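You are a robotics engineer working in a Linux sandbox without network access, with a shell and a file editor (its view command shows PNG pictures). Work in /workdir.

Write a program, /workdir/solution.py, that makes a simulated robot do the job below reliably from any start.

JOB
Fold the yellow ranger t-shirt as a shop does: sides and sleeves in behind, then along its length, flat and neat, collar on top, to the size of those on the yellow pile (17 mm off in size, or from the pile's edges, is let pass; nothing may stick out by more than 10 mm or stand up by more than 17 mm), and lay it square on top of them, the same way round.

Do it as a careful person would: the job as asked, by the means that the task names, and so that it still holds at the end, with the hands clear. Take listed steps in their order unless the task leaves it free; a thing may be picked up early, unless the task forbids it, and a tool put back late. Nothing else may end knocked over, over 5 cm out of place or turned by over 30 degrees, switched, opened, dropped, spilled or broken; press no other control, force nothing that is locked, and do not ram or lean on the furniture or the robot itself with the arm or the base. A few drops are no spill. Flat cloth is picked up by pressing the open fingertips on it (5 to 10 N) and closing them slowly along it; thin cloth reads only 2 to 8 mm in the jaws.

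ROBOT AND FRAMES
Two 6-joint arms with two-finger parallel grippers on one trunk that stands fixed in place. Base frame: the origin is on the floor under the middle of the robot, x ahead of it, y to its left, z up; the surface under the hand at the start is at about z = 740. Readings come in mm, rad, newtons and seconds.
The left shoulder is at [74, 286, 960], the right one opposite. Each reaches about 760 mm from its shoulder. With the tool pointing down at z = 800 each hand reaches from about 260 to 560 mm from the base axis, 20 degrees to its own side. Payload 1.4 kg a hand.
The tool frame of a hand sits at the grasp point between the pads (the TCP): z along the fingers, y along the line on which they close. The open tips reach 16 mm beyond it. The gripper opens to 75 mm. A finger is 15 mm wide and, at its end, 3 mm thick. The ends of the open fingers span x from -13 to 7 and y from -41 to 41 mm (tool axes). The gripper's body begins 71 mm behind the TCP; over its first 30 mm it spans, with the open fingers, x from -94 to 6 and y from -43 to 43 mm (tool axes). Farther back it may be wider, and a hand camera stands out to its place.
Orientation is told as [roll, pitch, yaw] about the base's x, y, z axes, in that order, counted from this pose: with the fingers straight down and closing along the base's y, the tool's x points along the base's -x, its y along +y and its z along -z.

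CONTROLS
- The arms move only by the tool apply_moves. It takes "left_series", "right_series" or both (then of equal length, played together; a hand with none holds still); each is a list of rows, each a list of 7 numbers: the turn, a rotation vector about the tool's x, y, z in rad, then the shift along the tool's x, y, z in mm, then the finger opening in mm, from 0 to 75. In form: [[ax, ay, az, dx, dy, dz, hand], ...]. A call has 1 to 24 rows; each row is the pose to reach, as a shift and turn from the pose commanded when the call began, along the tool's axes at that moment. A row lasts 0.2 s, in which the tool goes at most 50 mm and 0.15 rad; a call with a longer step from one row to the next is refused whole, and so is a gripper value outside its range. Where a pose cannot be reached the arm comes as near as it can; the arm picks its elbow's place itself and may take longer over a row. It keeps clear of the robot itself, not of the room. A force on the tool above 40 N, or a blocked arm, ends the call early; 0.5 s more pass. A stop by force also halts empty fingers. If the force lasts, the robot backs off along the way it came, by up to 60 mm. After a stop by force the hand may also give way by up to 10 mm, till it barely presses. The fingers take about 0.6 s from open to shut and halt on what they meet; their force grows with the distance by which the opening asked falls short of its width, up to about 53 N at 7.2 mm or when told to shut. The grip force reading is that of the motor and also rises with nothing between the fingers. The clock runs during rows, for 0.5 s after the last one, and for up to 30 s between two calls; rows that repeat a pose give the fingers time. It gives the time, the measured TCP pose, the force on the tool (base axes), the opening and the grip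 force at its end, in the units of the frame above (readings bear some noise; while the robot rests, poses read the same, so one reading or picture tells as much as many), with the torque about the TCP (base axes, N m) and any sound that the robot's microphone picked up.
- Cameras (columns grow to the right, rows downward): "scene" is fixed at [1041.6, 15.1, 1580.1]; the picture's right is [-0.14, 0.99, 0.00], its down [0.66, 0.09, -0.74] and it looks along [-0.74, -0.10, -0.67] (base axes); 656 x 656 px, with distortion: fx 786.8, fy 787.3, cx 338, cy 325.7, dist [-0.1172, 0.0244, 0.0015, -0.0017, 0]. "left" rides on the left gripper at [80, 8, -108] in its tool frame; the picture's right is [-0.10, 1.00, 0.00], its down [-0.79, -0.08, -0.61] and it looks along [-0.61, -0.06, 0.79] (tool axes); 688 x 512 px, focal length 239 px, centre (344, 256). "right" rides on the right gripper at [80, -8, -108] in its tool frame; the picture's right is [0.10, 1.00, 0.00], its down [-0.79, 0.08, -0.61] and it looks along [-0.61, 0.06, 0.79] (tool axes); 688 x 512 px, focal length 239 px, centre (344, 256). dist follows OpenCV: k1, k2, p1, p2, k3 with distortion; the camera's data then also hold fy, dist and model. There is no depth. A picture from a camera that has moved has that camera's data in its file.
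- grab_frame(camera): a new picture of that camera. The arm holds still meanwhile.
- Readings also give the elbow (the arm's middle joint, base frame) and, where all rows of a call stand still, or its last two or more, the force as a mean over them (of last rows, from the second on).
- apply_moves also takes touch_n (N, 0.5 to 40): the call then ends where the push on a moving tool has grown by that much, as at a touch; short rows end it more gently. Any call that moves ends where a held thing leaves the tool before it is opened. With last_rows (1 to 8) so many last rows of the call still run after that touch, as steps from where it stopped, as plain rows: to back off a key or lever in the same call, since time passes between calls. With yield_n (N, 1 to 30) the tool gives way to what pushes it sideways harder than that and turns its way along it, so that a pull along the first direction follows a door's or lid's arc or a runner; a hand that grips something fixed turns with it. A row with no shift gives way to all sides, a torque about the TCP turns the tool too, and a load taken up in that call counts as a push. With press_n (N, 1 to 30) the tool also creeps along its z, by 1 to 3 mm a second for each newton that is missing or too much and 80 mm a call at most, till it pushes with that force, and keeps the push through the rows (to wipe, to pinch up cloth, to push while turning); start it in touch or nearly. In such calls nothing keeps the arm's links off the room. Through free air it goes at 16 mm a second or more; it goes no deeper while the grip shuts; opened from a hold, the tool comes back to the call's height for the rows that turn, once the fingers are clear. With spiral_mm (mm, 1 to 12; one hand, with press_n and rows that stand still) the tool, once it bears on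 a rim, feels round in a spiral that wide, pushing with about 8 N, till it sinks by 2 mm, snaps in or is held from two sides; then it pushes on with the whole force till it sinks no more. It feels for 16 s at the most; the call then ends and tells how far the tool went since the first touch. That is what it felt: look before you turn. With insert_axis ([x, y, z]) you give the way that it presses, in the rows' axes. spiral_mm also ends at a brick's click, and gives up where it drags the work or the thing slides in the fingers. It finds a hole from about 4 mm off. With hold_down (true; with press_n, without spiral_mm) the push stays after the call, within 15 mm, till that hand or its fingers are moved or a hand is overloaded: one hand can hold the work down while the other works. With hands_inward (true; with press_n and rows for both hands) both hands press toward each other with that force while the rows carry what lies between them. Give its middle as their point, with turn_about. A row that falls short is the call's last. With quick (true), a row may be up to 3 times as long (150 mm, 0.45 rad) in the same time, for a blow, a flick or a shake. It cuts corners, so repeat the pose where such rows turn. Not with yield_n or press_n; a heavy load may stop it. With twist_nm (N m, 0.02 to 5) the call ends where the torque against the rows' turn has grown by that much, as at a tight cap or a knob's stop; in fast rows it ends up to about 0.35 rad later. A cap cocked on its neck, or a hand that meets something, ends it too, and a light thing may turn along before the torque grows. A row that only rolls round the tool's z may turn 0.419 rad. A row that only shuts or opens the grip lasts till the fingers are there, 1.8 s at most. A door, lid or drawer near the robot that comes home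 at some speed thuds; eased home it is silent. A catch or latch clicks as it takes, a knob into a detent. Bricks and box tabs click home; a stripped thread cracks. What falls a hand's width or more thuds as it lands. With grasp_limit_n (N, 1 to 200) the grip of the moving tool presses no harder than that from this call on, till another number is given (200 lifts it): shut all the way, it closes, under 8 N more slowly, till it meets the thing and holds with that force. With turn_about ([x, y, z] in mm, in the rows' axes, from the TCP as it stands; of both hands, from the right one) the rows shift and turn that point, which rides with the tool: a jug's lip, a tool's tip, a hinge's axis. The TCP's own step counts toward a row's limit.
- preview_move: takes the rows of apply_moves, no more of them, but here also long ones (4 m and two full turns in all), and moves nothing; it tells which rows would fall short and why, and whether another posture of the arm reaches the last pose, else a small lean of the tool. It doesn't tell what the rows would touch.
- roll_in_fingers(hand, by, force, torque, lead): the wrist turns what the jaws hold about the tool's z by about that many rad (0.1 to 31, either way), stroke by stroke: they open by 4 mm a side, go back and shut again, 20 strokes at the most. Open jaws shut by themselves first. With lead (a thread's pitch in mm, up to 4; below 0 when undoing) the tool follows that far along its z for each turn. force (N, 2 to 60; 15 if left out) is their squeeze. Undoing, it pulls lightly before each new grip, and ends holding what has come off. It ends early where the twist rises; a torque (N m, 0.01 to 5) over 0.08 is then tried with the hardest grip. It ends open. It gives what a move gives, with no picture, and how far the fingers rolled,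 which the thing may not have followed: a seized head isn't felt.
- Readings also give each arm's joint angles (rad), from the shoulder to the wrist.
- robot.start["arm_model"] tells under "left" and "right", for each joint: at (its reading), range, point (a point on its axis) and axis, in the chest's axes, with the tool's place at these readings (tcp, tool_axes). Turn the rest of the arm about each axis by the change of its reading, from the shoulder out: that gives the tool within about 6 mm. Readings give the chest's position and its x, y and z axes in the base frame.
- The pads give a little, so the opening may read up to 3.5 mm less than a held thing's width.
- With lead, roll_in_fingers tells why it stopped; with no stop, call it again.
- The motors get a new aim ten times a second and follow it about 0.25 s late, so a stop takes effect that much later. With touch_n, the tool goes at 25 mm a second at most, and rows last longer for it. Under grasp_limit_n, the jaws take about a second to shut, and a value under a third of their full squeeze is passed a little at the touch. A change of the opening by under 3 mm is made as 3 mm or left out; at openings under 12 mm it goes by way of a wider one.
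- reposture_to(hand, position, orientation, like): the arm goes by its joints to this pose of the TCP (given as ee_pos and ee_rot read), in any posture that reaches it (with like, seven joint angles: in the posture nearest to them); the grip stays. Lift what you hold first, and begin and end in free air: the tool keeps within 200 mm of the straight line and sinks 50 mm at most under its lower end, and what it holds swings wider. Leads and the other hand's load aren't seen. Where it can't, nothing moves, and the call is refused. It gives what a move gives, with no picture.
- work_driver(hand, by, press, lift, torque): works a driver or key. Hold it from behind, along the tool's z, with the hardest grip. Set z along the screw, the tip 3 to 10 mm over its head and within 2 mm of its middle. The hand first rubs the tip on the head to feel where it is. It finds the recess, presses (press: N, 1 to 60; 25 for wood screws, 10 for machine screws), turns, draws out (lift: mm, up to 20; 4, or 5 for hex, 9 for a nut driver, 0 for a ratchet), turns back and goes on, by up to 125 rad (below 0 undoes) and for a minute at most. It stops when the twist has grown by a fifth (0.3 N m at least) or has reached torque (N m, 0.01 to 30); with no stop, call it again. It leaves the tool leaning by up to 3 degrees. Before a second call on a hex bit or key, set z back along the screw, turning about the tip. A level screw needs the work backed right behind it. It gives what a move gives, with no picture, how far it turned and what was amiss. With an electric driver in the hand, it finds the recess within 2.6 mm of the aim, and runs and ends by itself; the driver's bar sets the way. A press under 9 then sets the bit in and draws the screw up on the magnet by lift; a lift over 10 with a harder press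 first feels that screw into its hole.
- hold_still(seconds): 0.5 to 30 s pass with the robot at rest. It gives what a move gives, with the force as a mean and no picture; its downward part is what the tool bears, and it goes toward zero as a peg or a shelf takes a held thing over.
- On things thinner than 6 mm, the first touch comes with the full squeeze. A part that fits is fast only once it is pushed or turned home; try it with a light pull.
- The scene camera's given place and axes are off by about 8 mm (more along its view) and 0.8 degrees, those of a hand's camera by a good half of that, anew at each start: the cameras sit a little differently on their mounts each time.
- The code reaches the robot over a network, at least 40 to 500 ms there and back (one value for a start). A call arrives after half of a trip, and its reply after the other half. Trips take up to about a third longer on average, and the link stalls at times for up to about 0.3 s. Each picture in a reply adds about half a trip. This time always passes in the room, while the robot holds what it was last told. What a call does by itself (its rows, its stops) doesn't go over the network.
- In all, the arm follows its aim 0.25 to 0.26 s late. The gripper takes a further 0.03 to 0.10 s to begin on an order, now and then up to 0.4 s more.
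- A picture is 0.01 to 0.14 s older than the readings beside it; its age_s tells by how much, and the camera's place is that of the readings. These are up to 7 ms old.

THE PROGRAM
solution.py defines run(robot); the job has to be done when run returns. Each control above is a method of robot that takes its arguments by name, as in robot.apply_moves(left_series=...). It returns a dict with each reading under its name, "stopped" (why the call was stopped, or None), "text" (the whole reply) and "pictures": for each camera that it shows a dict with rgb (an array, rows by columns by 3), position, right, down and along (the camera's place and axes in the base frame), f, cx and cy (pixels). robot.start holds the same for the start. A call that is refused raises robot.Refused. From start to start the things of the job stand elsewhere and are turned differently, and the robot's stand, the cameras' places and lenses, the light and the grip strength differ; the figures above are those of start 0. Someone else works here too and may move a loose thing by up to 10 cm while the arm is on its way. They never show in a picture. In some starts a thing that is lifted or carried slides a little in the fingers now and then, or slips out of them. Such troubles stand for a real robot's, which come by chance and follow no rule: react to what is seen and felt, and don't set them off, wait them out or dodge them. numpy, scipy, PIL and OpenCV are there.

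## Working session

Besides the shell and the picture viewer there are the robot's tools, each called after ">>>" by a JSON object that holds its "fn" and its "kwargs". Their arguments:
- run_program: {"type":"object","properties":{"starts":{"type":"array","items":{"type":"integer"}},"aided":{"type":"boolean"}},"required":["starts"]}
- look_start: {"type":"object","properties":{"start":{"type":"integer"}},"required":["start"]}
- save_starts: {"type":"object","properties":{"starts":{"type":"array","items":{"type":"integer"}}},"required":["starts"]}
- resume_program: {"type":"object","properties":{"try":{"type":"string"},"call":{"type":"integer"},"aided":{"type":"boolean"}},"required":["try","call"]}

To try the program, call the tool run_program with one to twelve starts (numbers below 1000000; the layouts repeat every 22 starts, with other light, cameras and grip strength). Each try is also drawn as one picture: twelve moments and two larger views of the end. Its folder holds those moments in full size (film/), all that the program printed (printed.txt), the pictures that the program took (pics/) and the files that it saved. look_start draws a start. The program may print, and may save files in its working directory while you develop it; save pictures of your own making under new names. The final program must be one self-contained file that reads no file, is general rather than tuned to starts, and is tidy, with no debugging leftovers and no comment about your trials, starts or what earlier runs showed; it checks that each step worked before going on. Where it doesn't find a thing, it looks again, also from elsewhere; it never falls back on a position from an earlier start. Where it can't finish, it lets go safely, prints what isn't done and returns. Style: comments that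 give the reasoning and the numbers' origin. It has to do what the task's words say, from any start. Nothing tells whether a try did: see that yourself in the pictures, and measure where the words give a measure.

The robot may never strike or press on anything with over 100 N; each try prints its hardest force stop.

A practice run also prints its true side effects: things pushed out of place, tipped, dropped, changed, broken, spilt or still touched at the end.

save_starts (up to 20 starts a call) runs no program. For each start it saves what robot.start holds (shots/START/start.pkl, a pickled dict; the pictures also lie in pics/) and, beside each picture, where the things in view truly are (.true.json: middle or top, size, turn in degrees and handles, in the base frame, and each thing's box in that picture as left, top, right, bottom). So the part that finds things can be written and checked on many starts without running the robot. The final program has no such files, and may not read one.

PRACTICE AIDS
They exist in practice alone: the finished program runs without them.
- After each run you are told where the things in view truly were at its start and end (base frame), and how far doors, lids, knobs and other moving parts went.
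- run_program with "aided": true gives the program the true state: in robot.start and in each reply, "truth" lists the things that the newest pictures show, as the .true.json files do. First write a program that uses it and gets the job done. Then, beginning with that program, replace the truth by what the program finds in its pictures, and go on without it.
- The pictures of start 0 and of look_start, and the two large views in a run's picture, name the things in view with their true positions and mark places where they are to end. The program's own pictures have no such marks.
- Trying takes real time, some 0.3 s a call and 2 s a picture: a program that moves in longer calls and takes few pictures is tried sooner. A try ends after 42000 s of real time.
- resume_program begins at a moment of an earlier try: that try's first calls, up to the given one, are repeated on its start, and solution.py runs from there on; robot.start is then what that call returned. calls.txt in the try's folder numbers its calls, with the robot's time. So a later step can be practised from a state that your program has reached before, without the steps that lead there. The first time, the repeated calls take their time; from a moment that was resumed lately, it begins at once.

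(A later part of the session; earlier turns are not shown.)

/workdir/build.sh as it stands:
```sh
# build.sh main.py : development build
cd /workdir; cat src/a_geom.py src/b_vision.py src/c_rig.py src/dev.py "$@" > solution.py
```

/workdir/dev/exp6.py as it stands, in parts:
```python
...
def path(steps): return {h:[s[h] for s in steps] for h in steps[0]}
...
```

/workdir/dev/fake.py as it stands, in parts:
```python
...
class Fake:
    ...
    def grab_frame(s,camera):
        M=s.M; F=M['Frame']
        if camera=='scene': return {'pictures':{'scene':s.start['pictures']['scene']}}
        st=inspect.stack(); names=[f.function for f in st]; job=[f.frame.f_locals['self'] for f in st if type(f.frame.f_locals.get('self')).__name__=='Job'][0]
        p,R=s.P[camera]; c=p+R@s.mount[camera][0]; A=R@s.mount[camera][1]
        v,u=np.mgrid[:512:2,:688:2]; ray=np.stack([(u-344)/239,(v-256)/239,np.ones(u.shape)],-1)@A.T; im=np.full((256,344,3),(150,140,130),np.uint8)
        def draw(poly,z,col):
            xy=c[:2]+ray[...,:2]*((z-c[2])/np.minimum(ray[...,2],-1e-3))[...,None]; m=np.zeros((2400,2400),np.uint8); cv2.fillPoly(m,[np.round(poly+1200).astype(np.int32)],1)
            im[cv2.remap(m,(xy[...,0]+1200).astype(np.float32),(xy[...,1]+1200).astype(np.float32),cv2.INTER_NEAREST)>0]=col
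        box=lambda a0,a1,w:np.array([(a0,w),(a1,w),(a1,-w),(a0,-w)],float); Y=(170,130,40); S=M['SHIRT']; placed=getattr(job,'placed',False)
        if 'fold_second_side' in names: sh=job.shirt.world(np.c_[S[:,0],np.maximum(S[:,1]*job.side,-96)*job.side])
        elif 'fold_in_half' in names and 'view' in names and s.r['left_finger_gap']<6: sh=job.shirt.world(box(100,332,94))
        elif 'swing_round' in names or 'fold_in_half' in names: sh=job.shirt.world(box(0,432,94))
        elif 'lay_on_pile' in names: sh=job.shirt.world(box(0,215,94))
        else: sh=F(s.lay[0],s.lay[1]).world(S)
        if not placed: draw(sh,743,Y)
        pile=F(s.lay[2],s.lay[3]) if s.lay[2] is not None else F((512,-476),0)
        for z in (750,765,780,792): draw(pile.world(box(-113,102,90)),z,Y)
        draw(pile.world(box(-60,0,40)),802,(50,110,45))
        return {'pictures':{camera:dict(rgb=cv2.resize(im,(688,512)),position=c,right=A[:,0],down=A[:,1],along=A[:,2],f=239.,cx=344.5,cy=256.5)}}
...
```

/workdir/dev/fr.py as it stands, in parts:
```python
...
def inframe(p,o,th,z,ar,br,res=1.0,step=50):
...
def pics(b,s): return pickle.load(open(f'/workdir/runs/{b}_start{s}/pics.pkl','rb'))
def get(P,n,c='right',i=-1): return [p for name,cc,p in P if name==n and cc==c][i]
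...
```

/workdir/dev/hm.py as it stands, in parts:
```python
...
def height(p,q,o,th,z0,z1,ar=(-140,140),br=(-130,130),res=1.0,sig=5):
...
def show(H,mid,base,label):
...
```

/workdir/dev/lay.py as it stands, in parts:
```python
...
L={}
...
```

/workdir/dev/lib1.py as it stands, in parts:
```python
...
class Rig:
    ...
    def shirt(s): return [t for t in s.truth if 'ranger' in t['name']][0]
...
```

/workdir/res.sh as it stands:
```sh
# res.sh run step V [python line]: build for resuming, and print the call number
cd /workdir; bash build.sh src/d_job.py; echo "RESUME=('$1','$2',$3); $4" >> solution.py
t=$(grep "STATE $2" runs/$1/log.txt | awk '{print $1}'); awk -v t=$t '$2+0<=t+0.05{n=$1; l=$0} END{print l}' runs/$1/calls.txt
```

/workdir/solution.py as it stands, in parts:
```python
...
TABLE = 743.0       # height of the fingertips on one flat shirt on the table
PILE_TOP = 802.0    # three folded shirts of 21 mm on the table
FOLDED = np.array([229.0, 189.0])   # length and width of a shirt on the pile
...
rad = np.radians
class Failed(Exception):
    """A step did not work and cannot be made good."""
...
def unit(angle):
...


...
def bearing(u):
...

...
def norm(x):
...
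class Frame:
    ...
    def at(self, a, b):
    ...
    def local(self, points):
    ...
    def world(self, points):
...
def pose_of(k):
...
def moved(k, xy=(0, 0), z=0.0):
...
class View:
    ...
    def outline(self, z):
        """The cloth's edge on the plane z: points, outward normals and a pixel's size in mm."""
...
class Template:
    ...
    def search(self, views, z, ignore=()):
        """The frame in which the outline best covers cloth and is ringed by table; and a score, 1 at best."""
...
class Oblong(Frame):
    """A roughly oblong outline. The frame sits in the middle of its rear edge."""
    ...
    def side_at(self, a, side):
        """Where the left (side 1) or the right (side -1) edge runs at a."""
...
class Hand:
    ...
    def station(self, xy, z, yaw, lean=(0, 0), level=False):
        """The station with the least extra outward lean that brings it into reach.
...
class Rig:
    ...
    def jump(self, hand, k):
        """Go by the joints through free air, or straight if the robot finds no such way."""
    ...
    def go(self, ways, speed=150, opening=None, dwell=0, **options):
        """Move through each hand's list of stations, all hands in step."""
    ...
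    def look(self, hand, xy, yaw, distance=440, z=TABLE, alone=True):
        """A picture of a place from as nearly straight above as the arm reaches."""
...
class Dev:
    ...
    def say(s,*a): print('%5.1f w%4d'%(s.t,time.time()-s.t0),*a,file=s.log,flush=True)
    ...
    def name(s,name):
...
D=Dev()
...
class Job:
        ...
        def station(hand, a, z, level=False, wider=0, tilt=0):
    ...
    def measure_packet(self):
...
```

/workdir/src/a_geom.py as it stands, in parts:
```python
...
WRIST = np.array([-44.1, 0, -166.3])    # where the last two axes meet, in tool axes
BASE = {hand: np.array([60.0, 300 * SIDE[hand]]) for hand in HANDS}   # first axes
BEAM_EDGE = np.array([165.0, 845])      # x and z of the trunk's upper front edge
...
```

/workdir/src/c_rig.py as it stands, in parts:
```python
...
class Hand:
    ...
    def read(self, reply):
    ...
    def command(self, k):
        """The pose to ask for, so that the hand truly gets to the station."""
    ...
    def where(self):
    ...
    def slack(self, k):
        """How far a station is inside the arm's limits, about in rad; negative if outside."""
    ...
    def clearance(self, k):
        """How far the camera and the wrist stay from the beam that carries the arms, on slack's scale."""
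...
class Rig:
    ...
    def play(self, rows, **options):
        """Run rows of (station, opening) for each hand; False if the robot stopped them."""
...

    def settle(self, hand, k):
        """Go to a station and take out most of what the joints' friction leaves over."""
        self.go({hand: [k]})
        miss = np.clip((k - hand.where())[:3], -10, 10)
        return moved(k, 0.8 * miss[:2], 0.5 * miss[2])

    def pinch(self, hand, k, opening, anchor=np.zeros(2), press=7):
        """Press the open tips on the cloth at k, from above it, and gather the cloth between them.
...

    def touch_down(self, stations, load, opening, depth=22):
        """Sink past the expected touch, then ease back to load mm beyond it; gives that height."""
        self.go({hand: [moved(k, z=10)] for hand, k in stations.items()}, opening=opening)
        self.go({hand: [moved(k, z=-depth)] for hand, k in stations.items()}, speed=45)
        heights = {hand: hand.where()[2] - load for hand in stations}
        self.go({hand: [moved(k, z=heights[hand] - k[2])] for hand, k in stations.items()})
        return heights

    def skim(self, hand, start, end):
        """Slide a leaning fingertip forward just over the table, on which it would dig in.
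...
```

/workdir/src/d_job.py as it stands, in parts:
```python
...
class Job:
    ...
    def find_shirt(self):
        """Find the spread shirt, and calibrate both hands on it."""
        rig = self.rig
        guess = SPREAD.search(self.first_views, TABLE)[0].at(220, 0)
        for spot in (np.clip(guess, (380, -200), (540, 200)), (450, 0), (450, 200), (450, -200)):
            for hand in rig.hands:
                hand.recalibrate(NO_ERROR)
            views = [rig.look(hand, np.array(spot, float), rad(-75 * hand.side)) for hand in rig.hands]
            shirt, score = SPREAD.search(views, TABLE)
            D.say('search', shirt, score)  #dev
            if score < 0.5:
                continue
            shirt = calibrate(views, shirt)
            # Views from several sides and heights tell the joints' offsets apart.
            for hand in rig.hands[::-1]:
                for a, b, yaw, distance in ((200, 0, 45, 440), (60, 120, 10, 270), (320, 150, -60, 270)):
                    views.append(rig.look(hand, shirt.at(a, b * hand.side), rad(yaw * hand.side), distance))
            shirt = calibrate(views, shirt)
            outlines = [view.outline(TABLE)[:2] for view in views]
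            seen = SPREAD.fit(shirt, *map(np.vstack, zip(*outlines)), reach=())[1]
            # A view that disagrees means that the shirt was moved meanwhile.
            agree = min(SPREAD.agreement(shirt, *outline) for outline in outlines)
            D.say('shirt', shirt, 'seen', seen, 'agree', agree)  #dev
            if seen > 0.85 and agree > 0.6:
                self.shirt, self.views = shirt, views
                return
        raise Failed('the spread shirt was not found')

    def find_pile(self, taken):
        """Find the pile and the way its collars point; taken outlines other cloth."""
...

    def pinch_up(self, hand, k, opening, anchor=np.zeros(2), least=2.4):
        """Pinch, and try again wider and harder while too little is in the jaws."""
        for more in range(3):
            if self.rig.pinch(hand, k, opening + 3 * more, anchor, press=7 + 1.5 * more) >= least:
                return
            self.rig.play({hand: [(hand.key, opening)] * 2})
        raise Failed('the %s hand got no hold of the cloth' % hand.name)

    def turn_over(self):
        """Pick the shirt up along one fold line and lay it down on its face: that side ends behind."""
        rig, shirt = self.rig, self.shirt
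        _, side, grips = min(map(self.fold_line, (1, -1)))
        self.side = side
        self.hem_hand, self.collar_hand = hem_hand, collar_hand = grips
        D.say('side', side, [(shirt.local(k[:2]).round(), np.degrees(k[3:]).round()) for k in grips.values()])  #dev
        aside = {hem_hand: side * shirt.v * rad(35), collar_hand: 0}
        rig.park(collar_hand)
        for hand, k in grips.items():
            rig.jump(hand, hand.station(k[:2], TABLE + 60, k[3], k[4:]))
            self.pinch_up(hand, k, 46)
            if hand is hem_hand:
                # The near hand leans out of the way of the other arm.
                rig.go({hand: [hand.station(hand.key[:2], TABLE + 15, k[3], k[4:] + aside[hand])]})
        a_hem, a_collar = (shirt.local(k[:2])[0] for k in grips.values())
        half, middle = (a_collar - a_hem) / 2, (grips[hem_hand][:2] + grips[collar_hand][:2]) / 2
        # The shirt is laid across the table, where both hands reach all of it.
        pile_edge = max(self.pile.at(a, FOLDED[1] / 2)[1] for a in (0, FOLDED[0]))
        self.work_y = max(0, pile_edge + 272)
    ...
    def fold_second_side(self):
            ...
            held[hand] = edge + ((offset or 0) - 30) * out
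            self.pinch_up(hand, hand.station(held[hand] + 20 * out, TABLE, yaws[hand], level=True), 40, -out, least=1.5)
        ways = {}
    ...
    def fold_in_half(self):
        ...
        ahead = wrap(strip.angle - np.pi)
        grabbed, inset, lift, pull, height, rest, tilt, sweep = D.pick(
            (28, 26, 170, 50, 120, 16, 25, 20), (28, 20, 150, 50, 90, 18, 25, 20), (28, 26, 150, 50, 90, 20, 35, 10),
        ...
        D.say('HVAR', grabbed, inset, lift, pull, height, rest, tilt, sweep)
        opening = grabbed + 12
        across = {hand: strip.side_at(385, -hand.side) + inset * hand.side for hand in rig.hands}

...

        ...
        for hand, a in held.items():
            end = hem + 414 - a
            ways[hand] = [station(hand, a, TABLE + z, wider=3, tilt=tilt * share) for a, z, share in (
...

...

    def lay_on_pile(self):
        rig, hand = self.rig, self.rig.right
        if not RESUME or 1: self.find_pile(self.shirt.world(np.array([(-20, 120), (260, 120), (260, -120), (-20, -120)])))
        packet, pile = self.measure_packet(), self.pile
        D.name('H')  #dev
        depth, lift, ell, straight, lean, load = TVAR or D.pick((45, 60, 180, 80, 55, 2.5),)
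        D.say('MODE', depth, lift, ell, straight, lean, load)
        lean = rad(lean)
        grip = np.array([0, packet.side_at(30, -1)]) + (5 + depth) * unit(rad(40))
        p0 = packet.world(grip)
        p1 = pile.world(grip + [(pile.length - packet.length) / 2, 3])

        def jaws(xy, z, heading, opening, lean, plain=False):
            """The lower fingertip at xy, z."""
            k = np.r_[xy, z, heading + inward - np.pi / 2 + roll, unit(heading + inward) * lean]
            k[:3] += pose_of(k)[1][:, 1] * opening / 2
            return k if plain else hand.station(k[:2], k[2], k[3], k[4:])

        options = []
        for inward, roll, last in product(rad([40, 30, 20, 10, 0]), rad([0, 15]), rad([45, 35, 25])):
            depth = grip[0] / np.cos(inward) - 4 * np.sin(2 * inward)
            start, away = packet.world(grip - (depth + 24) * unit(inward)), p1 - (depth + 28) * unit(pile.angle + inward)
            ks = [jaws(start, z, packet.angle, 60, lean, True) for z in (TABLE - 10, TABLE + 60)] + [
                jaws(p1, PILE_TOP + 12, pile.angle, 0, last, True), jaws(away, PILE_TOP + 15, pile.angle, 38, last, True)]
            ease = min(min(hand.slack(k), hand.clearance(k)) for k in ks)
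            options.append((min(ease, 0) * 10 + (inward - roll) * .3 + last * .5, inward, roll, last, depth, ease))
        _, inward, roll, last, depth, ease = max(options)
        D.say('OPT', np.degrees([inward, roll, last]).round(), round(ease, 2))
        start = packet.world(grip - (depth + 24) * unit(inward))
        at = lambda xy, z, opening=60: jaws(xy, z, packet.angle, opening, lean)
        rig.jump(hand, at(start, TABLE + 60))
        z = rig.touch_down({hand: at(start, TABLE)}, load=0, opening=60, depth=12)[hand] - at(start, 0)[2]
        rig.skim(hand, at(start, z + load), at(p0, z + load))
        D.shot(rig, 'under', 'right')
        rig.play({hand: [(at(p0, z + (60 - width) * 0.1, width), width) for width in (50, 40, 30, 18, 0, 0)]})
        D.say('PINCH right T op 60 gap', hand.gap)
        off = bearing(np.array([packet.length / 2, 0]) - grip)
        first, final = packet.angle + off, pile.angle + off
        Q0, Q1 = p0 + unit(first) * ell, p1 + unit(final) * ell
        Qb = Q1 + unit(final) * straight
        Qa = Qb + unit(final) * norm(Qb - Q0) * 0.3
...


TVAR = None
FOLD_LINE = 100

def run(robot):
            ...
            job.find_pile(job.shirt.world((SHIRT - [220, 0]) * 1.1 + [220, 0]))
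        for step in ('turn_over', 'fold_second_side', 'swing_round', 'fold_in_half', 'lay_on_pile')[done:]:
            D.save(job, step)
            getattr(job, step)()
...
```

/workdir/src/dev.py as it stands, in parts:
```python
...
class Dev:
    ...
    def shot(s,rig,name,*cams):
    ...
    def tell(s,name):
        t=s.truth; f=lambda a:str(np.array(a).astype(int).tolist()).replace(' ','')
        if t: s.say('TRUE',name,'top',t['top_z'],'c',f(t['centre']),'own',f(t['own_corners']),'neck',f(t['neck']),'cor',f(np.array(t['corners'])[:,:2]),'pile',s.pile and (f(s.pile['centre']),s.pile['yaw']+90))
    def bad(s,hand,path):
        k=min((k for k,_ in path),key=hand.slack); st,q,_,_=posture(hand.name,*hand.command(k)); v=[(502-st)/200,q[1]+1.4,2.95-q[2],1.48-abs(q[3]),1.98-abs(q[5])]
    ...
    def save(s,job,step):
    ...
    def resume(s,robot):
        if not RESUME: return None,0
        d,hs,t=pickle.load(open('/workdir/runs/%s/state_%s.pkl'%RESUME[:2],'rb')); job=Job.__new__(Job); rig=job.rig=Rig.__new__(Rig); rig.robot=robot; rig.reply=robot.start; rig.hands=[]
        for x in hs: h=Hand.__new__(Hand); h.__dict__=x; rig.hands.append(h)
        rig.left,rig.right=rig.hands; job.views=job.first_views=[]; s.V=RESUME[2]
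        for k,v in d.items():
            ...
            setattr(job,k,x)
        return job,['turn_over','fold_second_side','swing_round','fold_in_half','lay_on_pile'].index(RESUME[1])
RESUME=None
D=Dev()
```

View /workdir/dev/m.png

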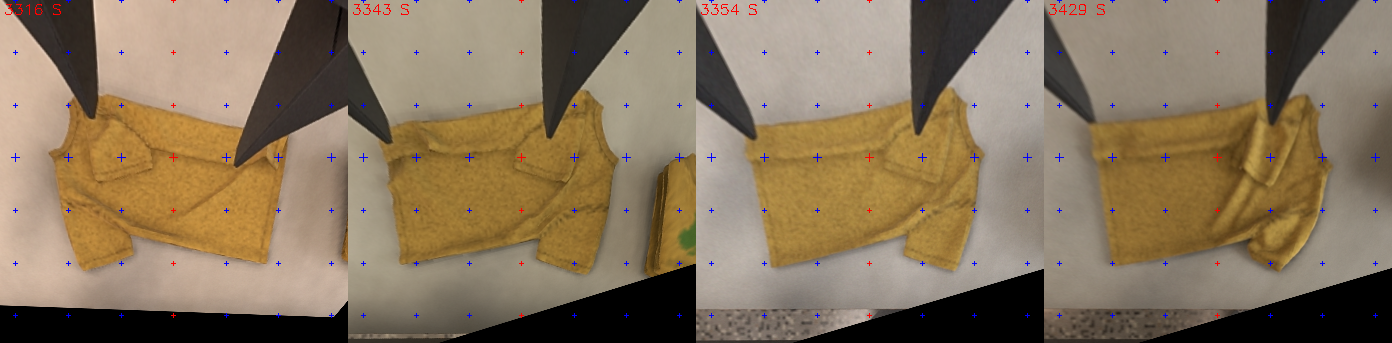

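```bash
cd /workdir; cat > /tmp/x.py <<'E'
def lay(self):
    rig,hand=self.rig,self.rig.right
    packet=self.measure_packet(); D.name('H')
    def pair(n):
        rig.look(hand,packet.middle,rad(-20),300,760); D.name(n+'a'); rig.look(hand,packet.middle+[0,0],rad(90),300,760); D.name(n+'b')
    pair('p0')
    rig.jump(hand,hand.station(packet.at(20,-80),TABLE+70,packet.angle+np.pi/2))
    for a,b in ((45,-82),(120,-82),(45,82),(120,82)):
        k=hand.station(packet.at(a,b),TABLE,packet.angle+np.pi/2)
        rig.go({hand:[moved(k,z=55),moved(k,z=-8),moved(k,z=-8.5),moved(k,z=55)]},opening=55,speed=100)
    pair('p1')
    D.say('PK',packet.middle,packet.angle)
Job.lay_on_pile=lay
E
bash res.sh 020_start3555 lay_on_pile 0; cat /tmp/x.py >> solution.py
```

```text
108 153.8 s apply_moves
```

>>> {"fn": "resume_program", "kwargs": {"try": "020_start3555", "call": 108, "aided": true}}

```text
start 3555: the program ran to its end; ended at 182 s after 18 calls; force stops 0; side effects: none; picture: runs/022_start3555/film.png
truly, at the start (base frame, mm): yellow ranger t-shirt middle [496.0, 13.0, 742.0], its own corners (two of the hem, then the upper outer ends) [[237.0, 132.0, 742.0], [301.0, -195.0, 742.0], [657.0, -213.0, 743.0], [560.0, 283.0, 743.0]], the middle of its top edge [695.0, 52.0, 742.0], 100% lying open; folded yellow t-shirt middle [450.0, -385.0, 792.0], turned -91.0 degrees; folded yellow t-shirt middle [461.0, -387.0, 771.0], turned -90.0 degrees; folded yellow t-shirt middle [454.0, -383.0, 750.0], turned -93.0 degrees
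truly, at the end (base frame, mm): yellow ranger t-shirt middle [468.0, -58.0, 751.0], its own corners (two of the hem, then the upper outer ends) [[576.0, -8.0, 756.0], [564.0, -90.0, 750.0], [458.0, -36.0, 745.0], [495.0, -106.0, 755.0]], the middle of its top edge [573.0, -44.0, 748.0], 29% lying open; folded yellow t-shirt middle [450.0, -385.0, 792.0], turned -91.0 degrees; folded yellow t-shirt middle [461.0, -387.0, 771.0], turned -90.0 degrees; folded yellow t-shirt middle [454.0, -383.0, 750.0], turned -93.0 degrees
```

```bash
cd /workdir; grep "TRUE\|PK" runs/022_start3555/log.txt | cut -c1-60; python3 - <<'E'
import sys; sys.path.insert(0,'/workdir/dev')
from hm import *
P=pics('022',3555); ims=[]
for n in ('p0','p1'):
    H,mid,sc,off=height(get(P,n+'a'),get(P,n+'b'),(478,-57),0.06,735,800); print(n,sc,off,np.nanpercentile(H-740,[10,50,90,99])); ims.append(show(H,mid,740,n))
save([cv2.resize(i,None,fx=1.35,fy=1.35) for i in ims],2)
E
```

```text
159.2 w  21 TRUE H top 777.0 c [470,-57,752] own [[577,-8,75
160.8 w  23 TRUE p0a top 777.0 c [470,-57,752] own [[577,-8,
162.6 w  25 TRUE p0b top 777.0 c [470,-57,752] own [[577,-8,
179.6 w  83 TRUE p1a top 773.0 c [468,-58,751] own [[576,-8,
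181.4 w  85 TRUE p1b top 773.0 c [468,-58,751] own [[576,-8,
181.4 w  85 PK [478.12971991 -55.01730731] 0.067460840327012
p0 0.8177533 0.0 [38.5 53.5 59.5 59.5]
p1 0.82778084 0.0 [37.  52.  56.5 59.5]
```

View /workdir/dev/m.png

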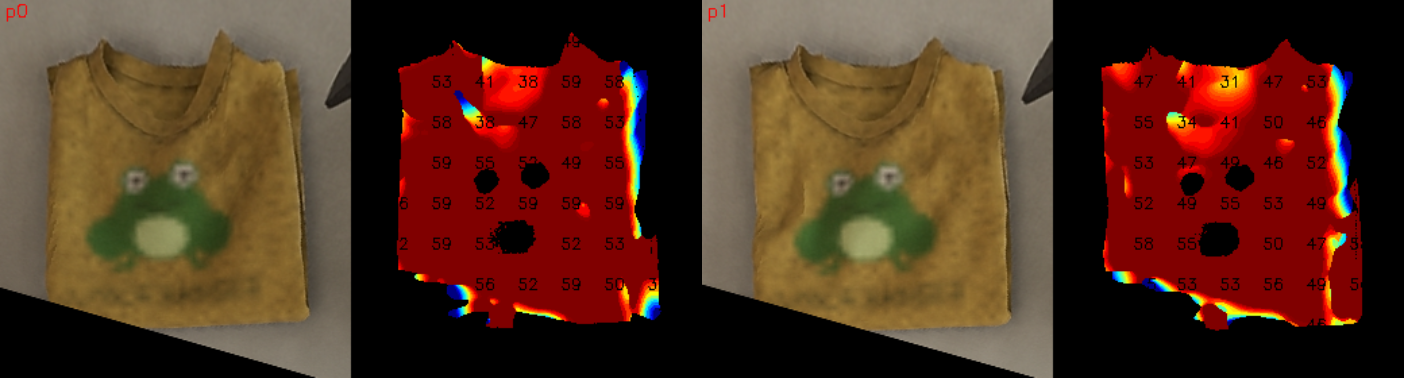

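```bash
cd /workdir; python3 - <<'E'
s=open('src/c_rig.py').read()
i=s.index("    def settle(self"); j=s.index("    def touch_down(")
s=s[:i]+'''    def pinch(self, grips, opening, anchor=np.zeros(2), press=7):
        """Press the open tips on the cloth at the stations, from above, and gather the cloth between them.

        The finger on the side of anchor stays where it is while the other comes to it.
        Two hands pinch together only as mirror images, as they share the push's axis."""
        self.go({hand: [moved(k, z=30), moved(k, z=12)] for hand, k in grips.items()}, opening=opening)
        # Most of what the joints' friction leaves over is taken out on the last stretch.
        low = {}
        for hand, k in grips.items():
            miss = np.clip((hand.key - hand.where())[:3], -10, 10)
            low[hand] = moved(k, 0.8 * miss[:2], 3 + 0.5 * miss[2])
        self.go({hand: [k] for hand, k in low.items()})
        # A leaning hand skids along its lean as the soft joints give, so it pushes against that.
        axes = {hand: np.r_[-0.7 * k[4:], -1] for hand, k in low.items()}
        axis = np.mean([hand.command(k)[1].T @ axes[hand] for hand, k in low.items()], 0)
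        push = dict(press_n=press, insert_axis=(axis / norm(axis)).tolist())
        self.play({hand: [(k, opening)] * 3 for hand, k in low.items()}, **push)
        # Steps of 7 mm close slowly; under 12 mm the gripper can only be shut outright.
        # The tiny shuffle keeps the tool moving, so that the push is kept up.
        widths = [*np.linspace(opening, 13, round((opening - 13) / 7) + 1)[1:], 0, 0]
        pressed = self.play({hand: [(moved(k, anchor * (opening - width) / 2 + 0.7 * (i % 2 == 0) * unit(k[3])), width)
                                    for i, width in enumerate(widths)] for hand, k in low.items()}, **push)
        if not pressed or max(hand.gap for hand in grips) > 12:
            self.play({hand: [(hand.key, 0)] * 2 for hand in grips})
        # The push has sunk the commanded pose by some 30 mm, the arm being soft.
        self.go({hand: [moved(hand.key, -36 * axis[:2], 36) if pressed else moved(hand.key, z=8)]
                 for hand, axis in axes.items()})
        for hand, axis in axes.items():
            if pressed:
                hand.key[:3] += (hand.key[2] - hand.where()[2] - 4) * axis
            D.say('PINCH', hand.name, 'op', opening, 'gap', hand.gap)  #dev

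'''+s[j:]
open('src/c_rig.py','w').write(s)

s=open('src/d_job.py').read()
i=s.index("    def pinch_up("); j=s.index("    def turn_over(")
s=s[:i]+'''    def pinch_up(self, grips, opening, anchor=np.zeros(2), least=2.4):
        """Pinch, and try again wider and harder with a hand that has too little in its jaws."""
        for more in range(4):
            self.rig.pinch(grips, opening + 3 * more, anchor, press=7 + more)
            grips = {hand: k for hand, k in grips.items() if hand.gap < least}
            if not grips:
                return
            self.rig.play({hand: [(hand.key, opening)] * 2 for hand in grips})
        raise Failed('the fingers got no hold of the cloth')

'''+s[j:]
s=s.replace("self.pinch_up(hand, k, 46)","self.pinch_up({hand: k}, 46)")
s=s.replace("self.pinch_up(hand, hand.station(held[hand] + 20 * out, TABLE, yaws[hand], level=True), 40, -out, least=1.5)","self.pinch_up({hand: hand.station(held[hand] + 20 * out, TABLE, yaws[hand], level=True)}, 40, -out, least=1.5)")
i=s.index("        grabbed, inset, lift, pull"); j=s.index("        opening = grabbed + 12")
s=s[:i]+'''        grabbed, inset, lift, pull, height, rest, tilt, sweep, dip, over, wider = D.var('H', (28, 22, 170, 50, 120, 18, 25, 20, 5, 12, 4))
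'''+s[j:]
s=s.replace('''        for hand in rig.hands:
            self.pinch_up(hand, station(hand, held[hand] + opening / 2, TABLE + 1, level=True), opening, -strip.u, least=1.5)
''','''        self.pinch_up({hand: station(hand, a + opening / 2, TABLE + 1, level=True, tilt=-dip) for hand, a in held.items()},
                      opening, -strip.u, least=1.5)
''').replace("wider=3","wider=wider").replace("end = hem + 414 - a","end = hem + 414 - over - a")
i=s.index("    def lay_on_pile(self):"); j=s.index("TVAR = None")
s=s[:i]+'''    def lay_on_pile(self):
        rig, hand = self.rig, self.rig.right
        self.find_pile(self.shirt.world(np.array([(-20, 120), (260, 120), (260, -120), (-20, -120)])))
        packet, pile = self.measure_packet(), self.pile
        D.name('H')  #dev
        depth, lift, ell, longest, bias, probe = D.var('T', (45, 60, 165, 240, 0, 0))
        lean = rad(55)
        grip = np.array([0, packet.side_at(30, -1)]) + (5 + depth) * unit(rad(40))
        p0 = packet.world(grip)
        p1 = pile.world(grip + [(pile.length - packet.length) / 2 - 4, 3])

        def jaws(xy, z, heading, opening, lean, plain=False):
            """The lower fingertip at xy, z."""
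            k = np.r_[xy, z, heading + inward - np.pi / 2 + roll, unit(heading + inward) * lean]
            k[:3] += pose_of(k)[1][:, 1] * opening / 2
            return k if plain else hand.station(k[:2], k[2], k[3], k[4:])

        options = []
        for inward, roll, last in product(rad([40, 30, 20, 10, 0]), rad([0, 15]), rad([45, 35, 25])):
            depth = grip[0] / np.cos(inward) - 4 * np.sin(2 * inward)
            start, away = packet.world(grip - (depth + 24) * unit(inward)), p1 - (depth + 28) * unit(pile.angle + inward)
            ks = [jaws(start, z, packet.angle, 60, lean, True) for z in (TABLE - 10, TABLE + 60)] + [
                jaws(p1, PILE_TOP + 12, pile.angle, 0, last, True), jaws(away, PILE_TOP + 15, pile.angle, 38, last, True)]
            ease = min(min(hand.slack(k), hand.clearance(k)) for k in ks)
            options.append((min(ease, 0) * 10 + (inward - roll) * .3 + last * .5, inward, roll, last, depth, ease))
        _, inward, roll, last, depth, ease = max(options)
        D.say('OPT', np.degrees([inward, roll, last]).round(), round(ease, 2))
        start = packet.world(grip - (depth + 24) * unit(inward))
        at = lambda xy, z, opening=60: jaws(xy, z, packet.angle, opening, lean)
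        rig.jump(hand, at(start, TABLE + 60))
        z = rig.touch_down({hand: at(start, TABLE)}, load=0, opening=60, depth=12)[hand] - at(start, 0)[2]
        rig.skim(hand, at(start, z + 2), at(p0, z + 2))
        D.shot(rig, 'under', 'right')
        rig.play({hand: [(at(p0, z - 3 + (60 - width) * 0.1, width), width) for width in (50, 40, 30, 18, 0, 0)]})
        D.say('PINCH right T op 60 gap', hand.gap)
        off = bearing(np.array([packet.length / 2, 0]) - grip) + rad(bias)
        first, final = packet.angle + off, pile.angle + off
        Q0, Q1 = p0 + unit(first) * ell, p1 + unit(final) * ell

        def plan(straight):
            Qb = Q1 + unit(final) * straight
            Qa = Qb + unit(final) * norm(Qb - Q0) * 0.25
            way = [(Q0, first + (bearing(Q0 - Qa) - first) * s) for s in (.25, .5, .75)]
            way += [((1 - s)**2 * Q0 + 2 * s * (1 - s) * Qa + s**2 * Qb, bearing((1 - s) * (Q0 - Qa) + s * (Qa - Qb))) for s in (0, .2, .4, .55, .7, .8, .9, .95, 1)]
            way += [(Qb + (Q1 - Qb) * s, final) for s in (.2, .4, .6, .8, 1)]
            path = []
            for Q, heading in way:
                xy = Q - unit(heading) * ell
                gap = norm(np.maximum(abs(pile.local(xy) - [FOLDED[0] / 2, 0]) - FOLDED / 2, 0))
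                z = min(max(PILE_TOP + lift - 0.7 * max(gap - 30, 0), TABLE + 40), PILE_TOP + 12 + 0.4 * norm(xy - p1))
                path.append(jaws(xy, z, heading - off, 0, last if gap < 30 else rad(45)))
            return path, Qa

        for straight in range(longest, 39, -20):
            path, Qa = plan(straight)
            if min(map(hand.slack, path)) > -0.02 and Qa[1] < Q0[1] - 40 and norm(path[-1][4:]) < 1.2:
                break
        D.say('WAY', straight, np.round(path)[::2, :3].astype(int).tolist(), round(min(map(hand.slack, path)), 2), 'off', np.degrees(off).round())
        path = [jaws(p0, TABLE + 25, packet.angle, 0, rad(55))] + path
        if probe:
            for a, b in ((0, 5), (5, 9), (9, 13), (13, 15), (15, 18)):
                rig.go({hand: path[a:b]}, speed=120)
                D.shot(rig, 'probe', 'right'); D.say('PROBE planned', np.degrees(hand.key[3] - inward - roll + np.pi / 2).round())
        else:
            rig.go({hand: path}, speed=120)
        D.shot(rig, 'down', 'right')
        k, w = hand.key, unit(pile.angle + inward)
        c = pose_of(k)[1][:, 1]
        c = c * np.sign(c[2])
        wide = moved(k, 14 * c[:2], 14 * c[2])
        rig.play({hand: [(moved(k, 6 * c[:2], 6 * c[2]), 22), (wide, 38), (wide, 38)]})
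        rig.go({hand: [hand.station(wide[:2] - w * d, wide[2] + z, wide[3], wide[4:] * share) for d, z, share in ((20, 0, 1), (depth + 10, 3, 1), (depth + 28, 10, 1), (depth + 30, 50, .7), (depth + 15, 100, .4))]}, speed=120)
        self.placed = True

    def measure_placed(self):
        pile, z = self.pile, PILE_TOP + 14
        points, normals, _ = self.rig.look(self.rig.right, pile.middle, pile.angle + rad(D.var('Y', 0)), 350, z).outline(z)
        D.name('end')  #dev
        near = norm(points - pile.middle) < 200
        placed = Oblong(points[near], normals[near], pile.angle)
        D.say('placed', placed, 'off', pile.local(placed.middle).round(), np.degrees(placed.angle - pile.angle).round(1))
        return placed

    def square_up(self):
        rig, hand, pile = self.rig, self.rig.right, self.pile
        placed = self.measure_placed()
        mode, load = D.var('Q', ('none', 0))
        if mode == 'twist':
            swing = pile.angle - placed.angle
            k = hand.station(placed.middle, PILE_TOP + 8, placed.angle, level=True)
            rig.jump(hand, moved(k, z=60))
            z = rig.touch_down({hand: k}, load=load, opening=75, depth=12)[hand]
            k = hand.station(pile.middle + 3 * pile.v, z, pile.angle, level=True)
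            rig.go({hand: [k]}, speed=40, dwell=2)
            rig.go({hand: [moved(k, z=60)]})
            placed = self.measure_placed()
        rig.look(hand, pile.middle, rad(60), 300, PILE_TOP)
        D.name('end2')


'''+s[j:]
s=s.replace("TVAR = None\n","")
s=s.replace("for step in ('turn_over', 'fold_second_side', 'swing_round', 'fold_in_half', 'lay_on_pile')[done:]:\n            D.save(job, step)","for step in STEPS[done:]:\n            D.save(job, step)\n            if step == D.var('STOP', 0):\n                job.measure_packet(); D.name('H')\n                break")
open('src/d_job.py','w').write(s)

s=open('src/dev.py').read()
s=s.replace('''        if not RESUME: return None,0
        d,hs,t=pickle.load(open('/workdir/runs/%s/state_%s.pkl'%RESUME[:2],'rb'));''','''        t0=robot.start['t']
        if t0<5: return None,0
        import glob
        f=[f for f in sorted(glob.glob('/workdir/runs/*_start%d/state_*.pkl'%s.start)) if abs(pickle.load(open(f,'rb'))[2]-t0)<0.06][0]; s.say('RESUMED',f); s.t=t0
        d,hs,t=pickle.load(open(f,'rb'));''').replace("; s.V=RESUME[2]","; s.V=int(re.search(r'(\\d+)_start',os.getcwd()).group(1))-BASE_RUN").replace("['turn_over','fold_second_side','swing_round','fold_in_half','lay_on_pile'].index(RESUME[1])","STEPS.index(f.split('state_')[1][:-4])")
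s=s.replace("RESUME=None\n","""    def var(s,name,default):
        v=VARS.get(name); v=default if v is None else v[s.V%len(v)]
        if name not in('STOP','Y'): s.say('VAR',name,v)
        return v
VARS={}; BASE_RUN=0; STEPS=['turn_over','fold_second_side','swing_round','fold_in_half','lay_on_pile','square_up']
""")
s=s.replace("'cor',f(np.array(t['corners'])[:,:2]),","'hd',s.heading(t),'cor',f(np.array(t['corners'])[:,:2]),").replace("    def bad(","""    def heading(s,t):
        c=np.array(t['corners'])[:,:2]; e=np.roll(c,-1,0)-c; return round(np.degrees(np.angle(((e[:,0]+1j*e[:,1])**4).sum())/4),1)
    def bad(""")
open('src/dev.py','w').write(s)
E
cat > res.sh <<'E'
# res.sh 'python VARS dict': build for resuming; variants count from the next run number
cd /workdir; bash build.sh src/d_job.py; echo "VARS=$1; BASE_RUN=$(( 10#$(ls runs | sort | tail -1 | cut -c1-3) + 1 ))" >> solution.py; tail -1 solution.py
E
cat > callno.sh <<'E'
cd /workdir; for r in "$@"; do echo -n "$r: "; grep STATE runs/$r/log.txt | while read t a b c d; do n=$(awk -v t=$t '$2+0<=t+0.05{n=$1} END{print n}' runs/$r/calls.txt); echo -n "${d:-$c}=$n "; done; echo; done
E
sed -i "s/elif 'lay_on_pile' in names: sh=/elif 'square_up' in names: sh=None\n        elif 'lay_on_pile' in names or 'measure_packet' in names: sh=/" dev/fake.py
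bash build.sh src/d_job.py; python3 dev/fake.py $(seq 2200 2221) | cut -c1-200 | grep -v "45.\] 0.[0-9]*'\]$"; grep -h WAY /tmp/dry_start22{00..21}/log.txt | cut -c13-21 | tr '\n' ' '; grep -h WAY /tmp/dry_start22{13,14,19}/log.txt; bash callno.sh 020_start3555 020_start3438 020_start3354 021_start3555
```

```text
-- 2201 t 154 ['124 OPT [40. 15. 25.] -0.0']
-- 2215 t 156 ['124 OPT [10. 15. 25.] -0.07']
-- 2217 t 156 ['123 OPT [40.  0. 35.] 0.01']
WAY 160 [ WAY 240 [ WAY 240 [ WAY 240 [ WAY 240 [ WAY 240 [ WAY 220 [ WAY 200 [ WAY 240 [ WAY 140 [ WAY 220 [ WAY 240 [ WAY 200 [ WAY 180 [ WAY 240 [ WAY 240 [ WAY 220 [ WAY 240 [ WAY 240 [ WAY 40 [[ WAY 80 [[ WAY 240 [ 138.1 w   2 WAY 180 [[435, -139, 783], [567, -150, 784], [675, -189, 783], [701, -299, 786], [630, -357, 834], [535, -341, 862], [479, -346, 862], [424, -392, 843], [370, -439, 814]] 0.02 off 42.0
137.9 w   2 WAY 240 [[435, -35, 783], [567, -45, 783], [658, -65, 783], [668, -150, 783], [603, -197, 814], [517, -187, 862], [457, -207, 862], [392, -279, 852], [328, -350, 814]] 0.0 off 42.0
139.6 w   2 WAY 40 [[433, -63, 783], [528, -80, 783], [644, -259, 783], [671, -503, 852], [568, -578, 862], [463, -520, 841], [433, -490, 827], [417, -493, 820], [401, -495, 814]] 0.01 off 42.0
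020_start3555: turn_over=21 fold_second_side=43 swing_round=68 fold_in_half=79 lay_on_pile=108 
020_start3438: turn_over=21 fold_second_side=44 swing_round=69 fold_in_half=80 lay_on_pile=117 
020_start3354: turn_over=21 fold_second_side=44 swing_round=69 fold_in_half=80 lay_on_pile=117 
021_start3555: lay_on_pile= 
```

```bash
cd /workdir; bash res.sh "{'T':[(45,60,165,240,0,1)],'Q':[('twist',6)]}"
```

```text
VARS={'T':[(45,60,165,240,0,1)],'Q':[('twist',6)]}; BASE_RUN=23
```

>>> {"fn": "resume_program", "kwargs": {"try": "020_start3555", "call": 108, "aided": true}}

```text
start 3555: the program ran to its end; ended at 210 s after 44 calls; force stops 0; side effects: ranger pile was pushed out of place; picture: runs/023_start3555/film.png
truly, at the start (base frame, mm): yellow ranger t-shirt middle [496.0, 13.0, 742.0], its own corners (two of the hem, then the upper outer ends) [[237.0, 132.0, 742.0], [301.0, -195.0, 742.0], [657.0, -213.0, 743.0], [560.0, 283.0, 743.0]], the middle of its top edge [695.0, 52.0, 742.0], 100% lying open; folded yellow t-shirt middle [450.0, -385.0, 792.0], turned -91.0 degrees; folded yellow t-shirt middle [461.0, -387.0, 771.0], turned -90.0 degrees; folded yellow t-shirt middle [454.0, -383.0, 750.0], turned -93.0 degrees
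truly, at the end (base frame, mm): yellow ranger t-shirt middle [436.0, -378.0, 808.0], its own corners (two of the hem, then the upper outer ends) [[546.0, -326.0, 789.0], [530.0, -408.0, 798.0], [433.0, -350.0, 808.0], [463.0, -425.0, 825.0]], the middle of its top edge [537.0, -372.0, 792.0], 27% lying open; folded yellow t-shirt middle [393.0, -412.0, 792.0], turned -108.0 degrees; folded yellow t-shirt middle [455.0, -393.0, 771.0], turned -93.0 degrees; folded yellow t-shirt middle [450.0, -389.0, 750.0], turned -96.0 degrees
```

```bash
cd /workdir; cat > dev/tr.sh <<'E'
grep -h "TRUE\|PROBE\|placed\|WAY\|packet\|PINCH\|Error\|Failed\|stopped\|VAR\|drawn\|edge" /workdir/runs/$1/log.txt | sed -E 's/^ *[0-9.]+ w *[0-9]+ //; s/ cor .* pile/ pile/; s/TRUE //; s/\[\[[0-9]+, .*\]\] //' | cut -c1-200
E
bash dev/tr.sh 023_start3555; python3 - <<'E'
import sys; sys.path.insert(0,'/workdir/dev')
from fr import *
from lay import L
P=pics('023',3555); l=L[13]; ims=[]
for n,c,p in P:
    if n=='end':
        im=inframe(p,l[2],l[3],818,(-150,150),(-140,140),.8,1000); cv2.rectangle(im,(57,44),(293,331),(255,0,0),1); ims.append(im)
save(ims,3)
E
```

```text
packet (375,-63 3.5) 207 x 198
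H top 777.0 c [470,-57,752] own [[577,-8,755],[565,-88,750],[459,-36,745],[497,-104,755]] neck [574,-46,748] hd 4.8 pile ('[450,-385,792]', -1.0)
VAR T (45, 60, 165, 240, 0, 1)
under top 782.0 c [470,-56,752] own [[577,-8,755],[565,-88,750],[459,-36,745],[497,-104,755]] neck [574,-46,748] hd 5.4 pile ('[450,-385,792]', -1.0)
PINCH right T op 60 gap 7.6
WAY 200 0.0 off 47.0
probe top 822.0 c [588,-78,760] own [[555,31,755],[632,10,749],[568,-86,745],[635,-58,773]] neck [592,23,748] hd 0.5 pile ('[450,-385,792]', -1.0)
PROBE planned 88.0
probe top 823.0 c [681,-240,761] own [[750,-145,754],[779,-219,749],[664,-227,745],[724,-266,778]] neck [766,-181,748] hd 32.9 pile ('[393,-412,792]', -18.0)
PROBE planned 57.0
probe top 885.0 c [542,-283,787] own [[641,-265,755],[618,-338,749],[526,-271,757],[564,-326,802]] neck [631,-303,747] hd -5.1 pile ('[393,-412,792]', -18.0)
PROBE planned -1.0
probe top 884.0 c [501,-317,796] own [[602,-268,755],[592,-345,764],[496,-294,778],[530,-356,818]] neck [599,-311,759] hd 10.2 pile ('[393,-412,792]', -18.0)
PROBE planned -1.0
probe top 848.0 c [433,-380,809] own [[545,-330,789],[531,-409,800],[431,-350,808],[454,-431,820]] neck [535,-376,794] hd 2.8 pile ('[393,-412,792]', -18.0)
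PROBE planned -1.0
down top 848.0 c [433,-380,809] own [[545,-330,789],[531,-409,800],[431,-350,808],[454,-431,820]] neck [535,-376,794] hd 2.8 pile ('[393,-412,792]', -18.0)
measure_placed/jump | r 418,-358,1027 e 1,2,-6 F -6,1,-6 g 37.8  
square_up/measure_placed | r 418,-358,1028 e 1,2,-5 F -1,1,-2 g 75.0  
end top 836.0 c [433,-380,809] own [[545,-329,789],[531,-408,799],[431,-350,808],[455,-430,821]] neck [535,-376,794] hd 2.5 pile ('[393,-412,792]', -18.0)
placed (326,-380 -8.9) 199 x 203 off [85. -8.] -8.1
VAR Q ('twist', 6)
measure_placed/jump | r 419,-360,1040 e 2,0,7 F -2,0,0 g 75.0  
end top 840.0 c [436,-378,808] own [[546,-326,789],[530,-408,798],[433,-350,808],[463,-425,825]] neck [537,-372,792] hd 2.5 pile ('[393,-412,792]', -18.0)
placed (327,-380 -8.2) 197 x 206 off [85. -7.] -7.4
end2 top 840.0 c [436,-378,808] own [[546,-326,789],[530,-408,798],[433,-350,808],[463,-425,825]] neck [537,-372,792] hd 2.5 pile ('[393,-412,792]', -18.0)
```

View /workdir/dev/m.png

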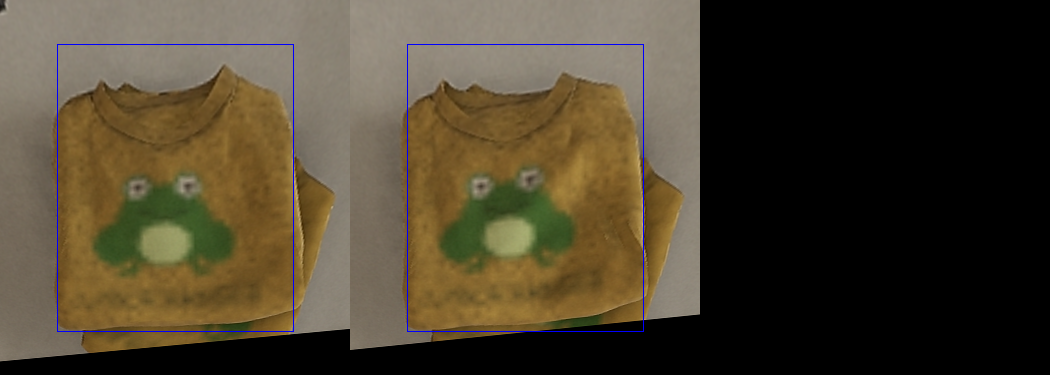

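```bash
cd /workdir; python3 - <<'E'
s=open('src/d_job.py').read()
s=s.replace('''    def lay_on_pile(self):
''','''    def off_pile(self, points):
        """How far points lie outside the pile's outline."""
        return norm(np.maximum(abs(self.pile.local(points) - [FOLDED[0] / 2, 0]) - FOLDED / 2, 0))

    def headroom(self, hand, k):
        """How far the hand's body and camera stay above the table and the pile, less a margin."""
        p, R = pose_of(k)
        points = p + HAND_CORNERS @ R.T
        ground = np.clip(PILE_TOP - 2 * np.maximum(self.off_pile(points[:, :2]) - 20, 0), TABLE, None)
        return (points[:, 2] - ground).min() - 8

    def lay_on_pile(self):
''')
s=s.replace("depth, lift, ell, longest, bias, probe = D.var('T', (45, 60, 165, 240, 0, 0))","depth, lift, ell, longest, off, probe = D.var('T', (45, 60, 175, 200, 44, 0))")
s=s.replace("ease = min(min(hand.slack(k), hand.clearance(k)) for k in ks)","ease = min(self.headroom(hand, moved(ks[0], z=10)) / 200, *(min(hand.slack(k), hand.clearance(k)) for k in ks))")
s=s.replace("grip = np.array([0, packet.side_at(30, -1)]) +","grip = np.array([0, max(packet.side_at(30, -1), -98)]) +")
i=s.index("        off = bearing(np.array([packet.length / 2, 0]) - grip)"); j=s.index("        path = [jaws(p0, TABLE + 25")
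s=s[:i]+'''        off = rad(off)
        first, final = packet.angle + off, pile.angle + off
        Q0, Q1 = p0 + unit(first) * ell, p1 + unit(final) * ell
        Qb = Q1 + unit(final) * 25
        entry = (bearing(Q0 - Qb) + final) / 2

        def plan(lead):
            Qa = Qb + unit(entry) * lead
            way = [(Q0, first + (bearing(Q0 - Qa) - first) * s) for s in (.25, .5, .75)]
            way += [((1 - s)**2 * Q0 + 2 * s * (1 - s) * Qa + s**2 * Qb, bearing((1 - s) * (Q0 - Qa) + s * (Qa - Qb))) for s in np.linspace(0, 1, 11)]
            way += [(Qb, entry + (final - entry) * s) for s in (.33, .66, 1)] + [(Q1, final)]
            path = []
            for Q, heading in way:
                xy = Q - unit(heading) * ell
                gap = self.off_pile(xy)
                z = min(max(PILE_TOP + lift - 0.7 * max(gap - 30, 0), TABLE + 40), PILE_TOP + 12 + min(28, norm(xy - p1)) + 0.3 * norm(Q - Qb) * (norm(xy - p1) > 26))
                k = jaws(xy, z, heading - off, 0, last if gap < 30 else rad(45))
                path.append(moved(k, z=max(0, -self.headroom(hand, k))))
            return path

        for lead in range(longest, 39, -20):
            path = plan(min(lead, 0.55 * norm(Q0 - Qb)))
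            if min(map(hand.slack, path)) > -0.02:
                break
        D.say('WAY', lead, np.round(path)[::2, :3].astype(int).tolist(), round(min(map(hand.slack, path)), 2), 'turn', np.degrees(entry - final).round(), 'room', round(min(self.headroom(hand, k) for k in path)))
'''+s[j:]
i=s.index("        mode, load = D.var('Q'"); j=s.index("        rig.look(hand, pile.middle, rad(60), 300, PILE_TOP)")
s=s[:i]+'''        spots = [(a, -78) for a in (150, 85, 25)] + [(a, 78) for a in (25, 85, 150)]
        stations = [hand.station(placed.at(a, b), PILE_TOP + 2, pile.angle) for a, b in spots]
        rig.jump(hand, moved(stations[0], z=60))
        rig.go({hand: [moved(k, z=z) for k in stations for z in (50, 20, -4, 20, 50)]}, opening=14, speed=120)
        self.measure_placed()
'''+s[j:]
open('src/d_job.py','w').write(s)
s=open('src/a_geom.py').read()
s=s.replace('''BASE = {''','''# Outer corners of the gripper's body, its rail and its camera, in tool axes.
HAND_CORNERS = np.array([(x, y * side, z) for side in (1, -1) for x, y, z in (
    (-94, 43, -71), (-94, 43, -130), (10, 65, -90), (100, 25, -95))], float)
BASE = {''',1)
open('src/a_geom.py','w').write(s)
E
sed -i "s/elif 'square_up' in names: sh=None/elif 'square_up' in names: sh=None; placed=True/" dev/fake.py
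bash build.sh src/d_job.py; python3 dev/fake.py $(seq 2200 2221) | cut -c1-200 | grep -v "\[40.  0. 45.\] 0.[0-9]*'\]$"; for i in $(seq 2200 2221); do grep -h WAY /tmp/dry_start$i/log.txt | sed -E 's/.*WAY//; s/\[\[.*\]\]//' | tr '\n' ';'; done; echo; grep -h WAY /tmp/dry_start22{02,13,14,19}/log.txt
```

```text
-- 2201 t 168 ['124 OPT [40. 15. 25.] -0.0']
-- 2205 t 168 ['123 OPT [20.  0. 45.] 0.06']
-- 2209 t 172 ['125 OPT [40.  0. 45.] 0.12', '157  r -0.06 s [ 539. -392.  854.] [ 0.  5. -1.]', '162  r -0.06 s [ 539. -392.  854.] [ 0.  5. -1.]']
-- 2211 t 169 ['124 OPT [40.  0. 45.] -0.0']
-- 2213 t 169 ['124 OPT [40.  0. 45.] -0.01']
-- 2215 t 170 ['124 OPT [10. 15. 25.] -0.07']
-- 2217 t 168 ['123 OPT [40.  0. 35.] 0.01', '153  r -0.05 s [ 472. -540.  854.] [13.  0.  0.]']
-- 2219 t 174 ['38. r -0.1 s [ 696. -165.  782.] [-5. 36. -3.]', '125 OPT [40.  0. 45.] 0.12', '164  r -0.06 s [ 562. -439.  854.] [-32.  11.  -3.]']
-- 2220 t 172 ['124 OPT [40.  0. 45.] 0.01', '157  r -0.05 s [ 536. -477.  854.] [-13.   9.  -3.]', '162  r -0.05 s [ 536. -477.  854.] [-13.   9.  -3.]']
-- 2221 t 170 ['125 OPT [30.  0. 45.] 0.03']
 200  0.0 turn 35.0 room 21; 200  0.2 turn -1.0 room 20; 200  0.0 turn 32.0 room 29; 200  0.02 turn 11.0 room 3; 200  0.39 turn 12.0 room 5; 200  0.22 turn 8.0 room 44; 200  0.0 turn 32.0 room 3; 200  0.0 turn 27.0 room 20; 200  0.08 turn 13.0 room 15; 200  0.0 turn 27.0 room 0; 200  0.01 turn 28.0 room 3; 200  0.04 turn 23.0 room 22; 200  0.0 turn 26.0 room 0; 200  0.0 turn 23.0 room 7; 200  0.01 turn 15.0 room 4; 200  0.01 turn 9.0 room 44; 200  0.01 turn 23.0 room 19; 200  0.02 turn 13.0 room 19; 200  0.34 turn 7.0 room 5; 200  0.0 turn 43.0 room 0; 200  0.0 turn 33.0 room 3; 200  0.04 turn 22.0 room 25;
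137.5 w   2 WAY 200 [[425, -57, 783], [498, -79, 783], [539, -152, 783], [530, -288, 783], [500, -403, 851], [447, -494, 862], [374, -557, 854], [308, -554, 842], [276, -497, 839]] 0.0 turn 32.0 room 29
138.1 w   2 WAY 200 [[426, -131, 783], [533, -156, 789], [587, -179, 803], [576, -250, 853], [551, -317, 862], [515, -379, 862], [471, -436, 852], [425, -453, 842], [388, -422, 839]] 0.0 turn 23.0 room 7
137.9 w   2 WAY 200 [[414, -20, 783], [492, -51, 793], [527, -84, 814], [505, -147, 861], [477, -208, 862], [443, -267, 862], [403, -326, 853], [368, -348, 842], [344, -330, 839]] 0.01 turn 15.0 room 4
139.6 w   2 WAY 200 [[438, -64, 783], [541, -77, 783], [621, -138, 783], [657, -282, 816], [659, -407, 841], [622, -510, 862], [546, -579, 854], [465, -569, 842], [426, -490, 839]] 0.0 turn 43.0 room 0
```

```bash
cd /workdir; python3 - <<'E'
s=open('src/d_job.py').read()
s=s.replace("stations = [hand.station(placed.at(a, b), PILE_TOP + 2, pile.angle) for a, b in spots]","stations = [moved(hand.station(placed.at(a, b), PILE_TOP + 62, pile.angle), z=-60) for a, b in spots]")
open('src/d_job.py','w').write(s)
E
bash res.sh "{'H':[(28,22,170,50,120,18,25,20,5,12,4),(28,22,170,50,140,16,35,20,0,12,8),(28,22,190,50,150,18,35,25,8,12,6)],'T':[(45,60,175,200,44,0),(45,45,175,200,44,0)]}"; python3 - <<'E'
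print([22*V+l for V,l in zip(range(162,174),(19,20,0,9,1,15,5,17,3,11,18,8))])
E
```

```text
VARS={'H':[(28,22,170,50,120,18,25,20,5,12,4),(28,22,170,50,140,16,35,20,0,12,8),(28,22,190,50,150,18,35,25,8,12,6)],'T':[(45,60,175,200,44,0),(45,45,175,200,44,0)]}; BASE_RUN=24
[3583, 3606, 3608, 3639, 3653, 3689, 3701, 3735, 3743, 3773, 3802, 3814]
```

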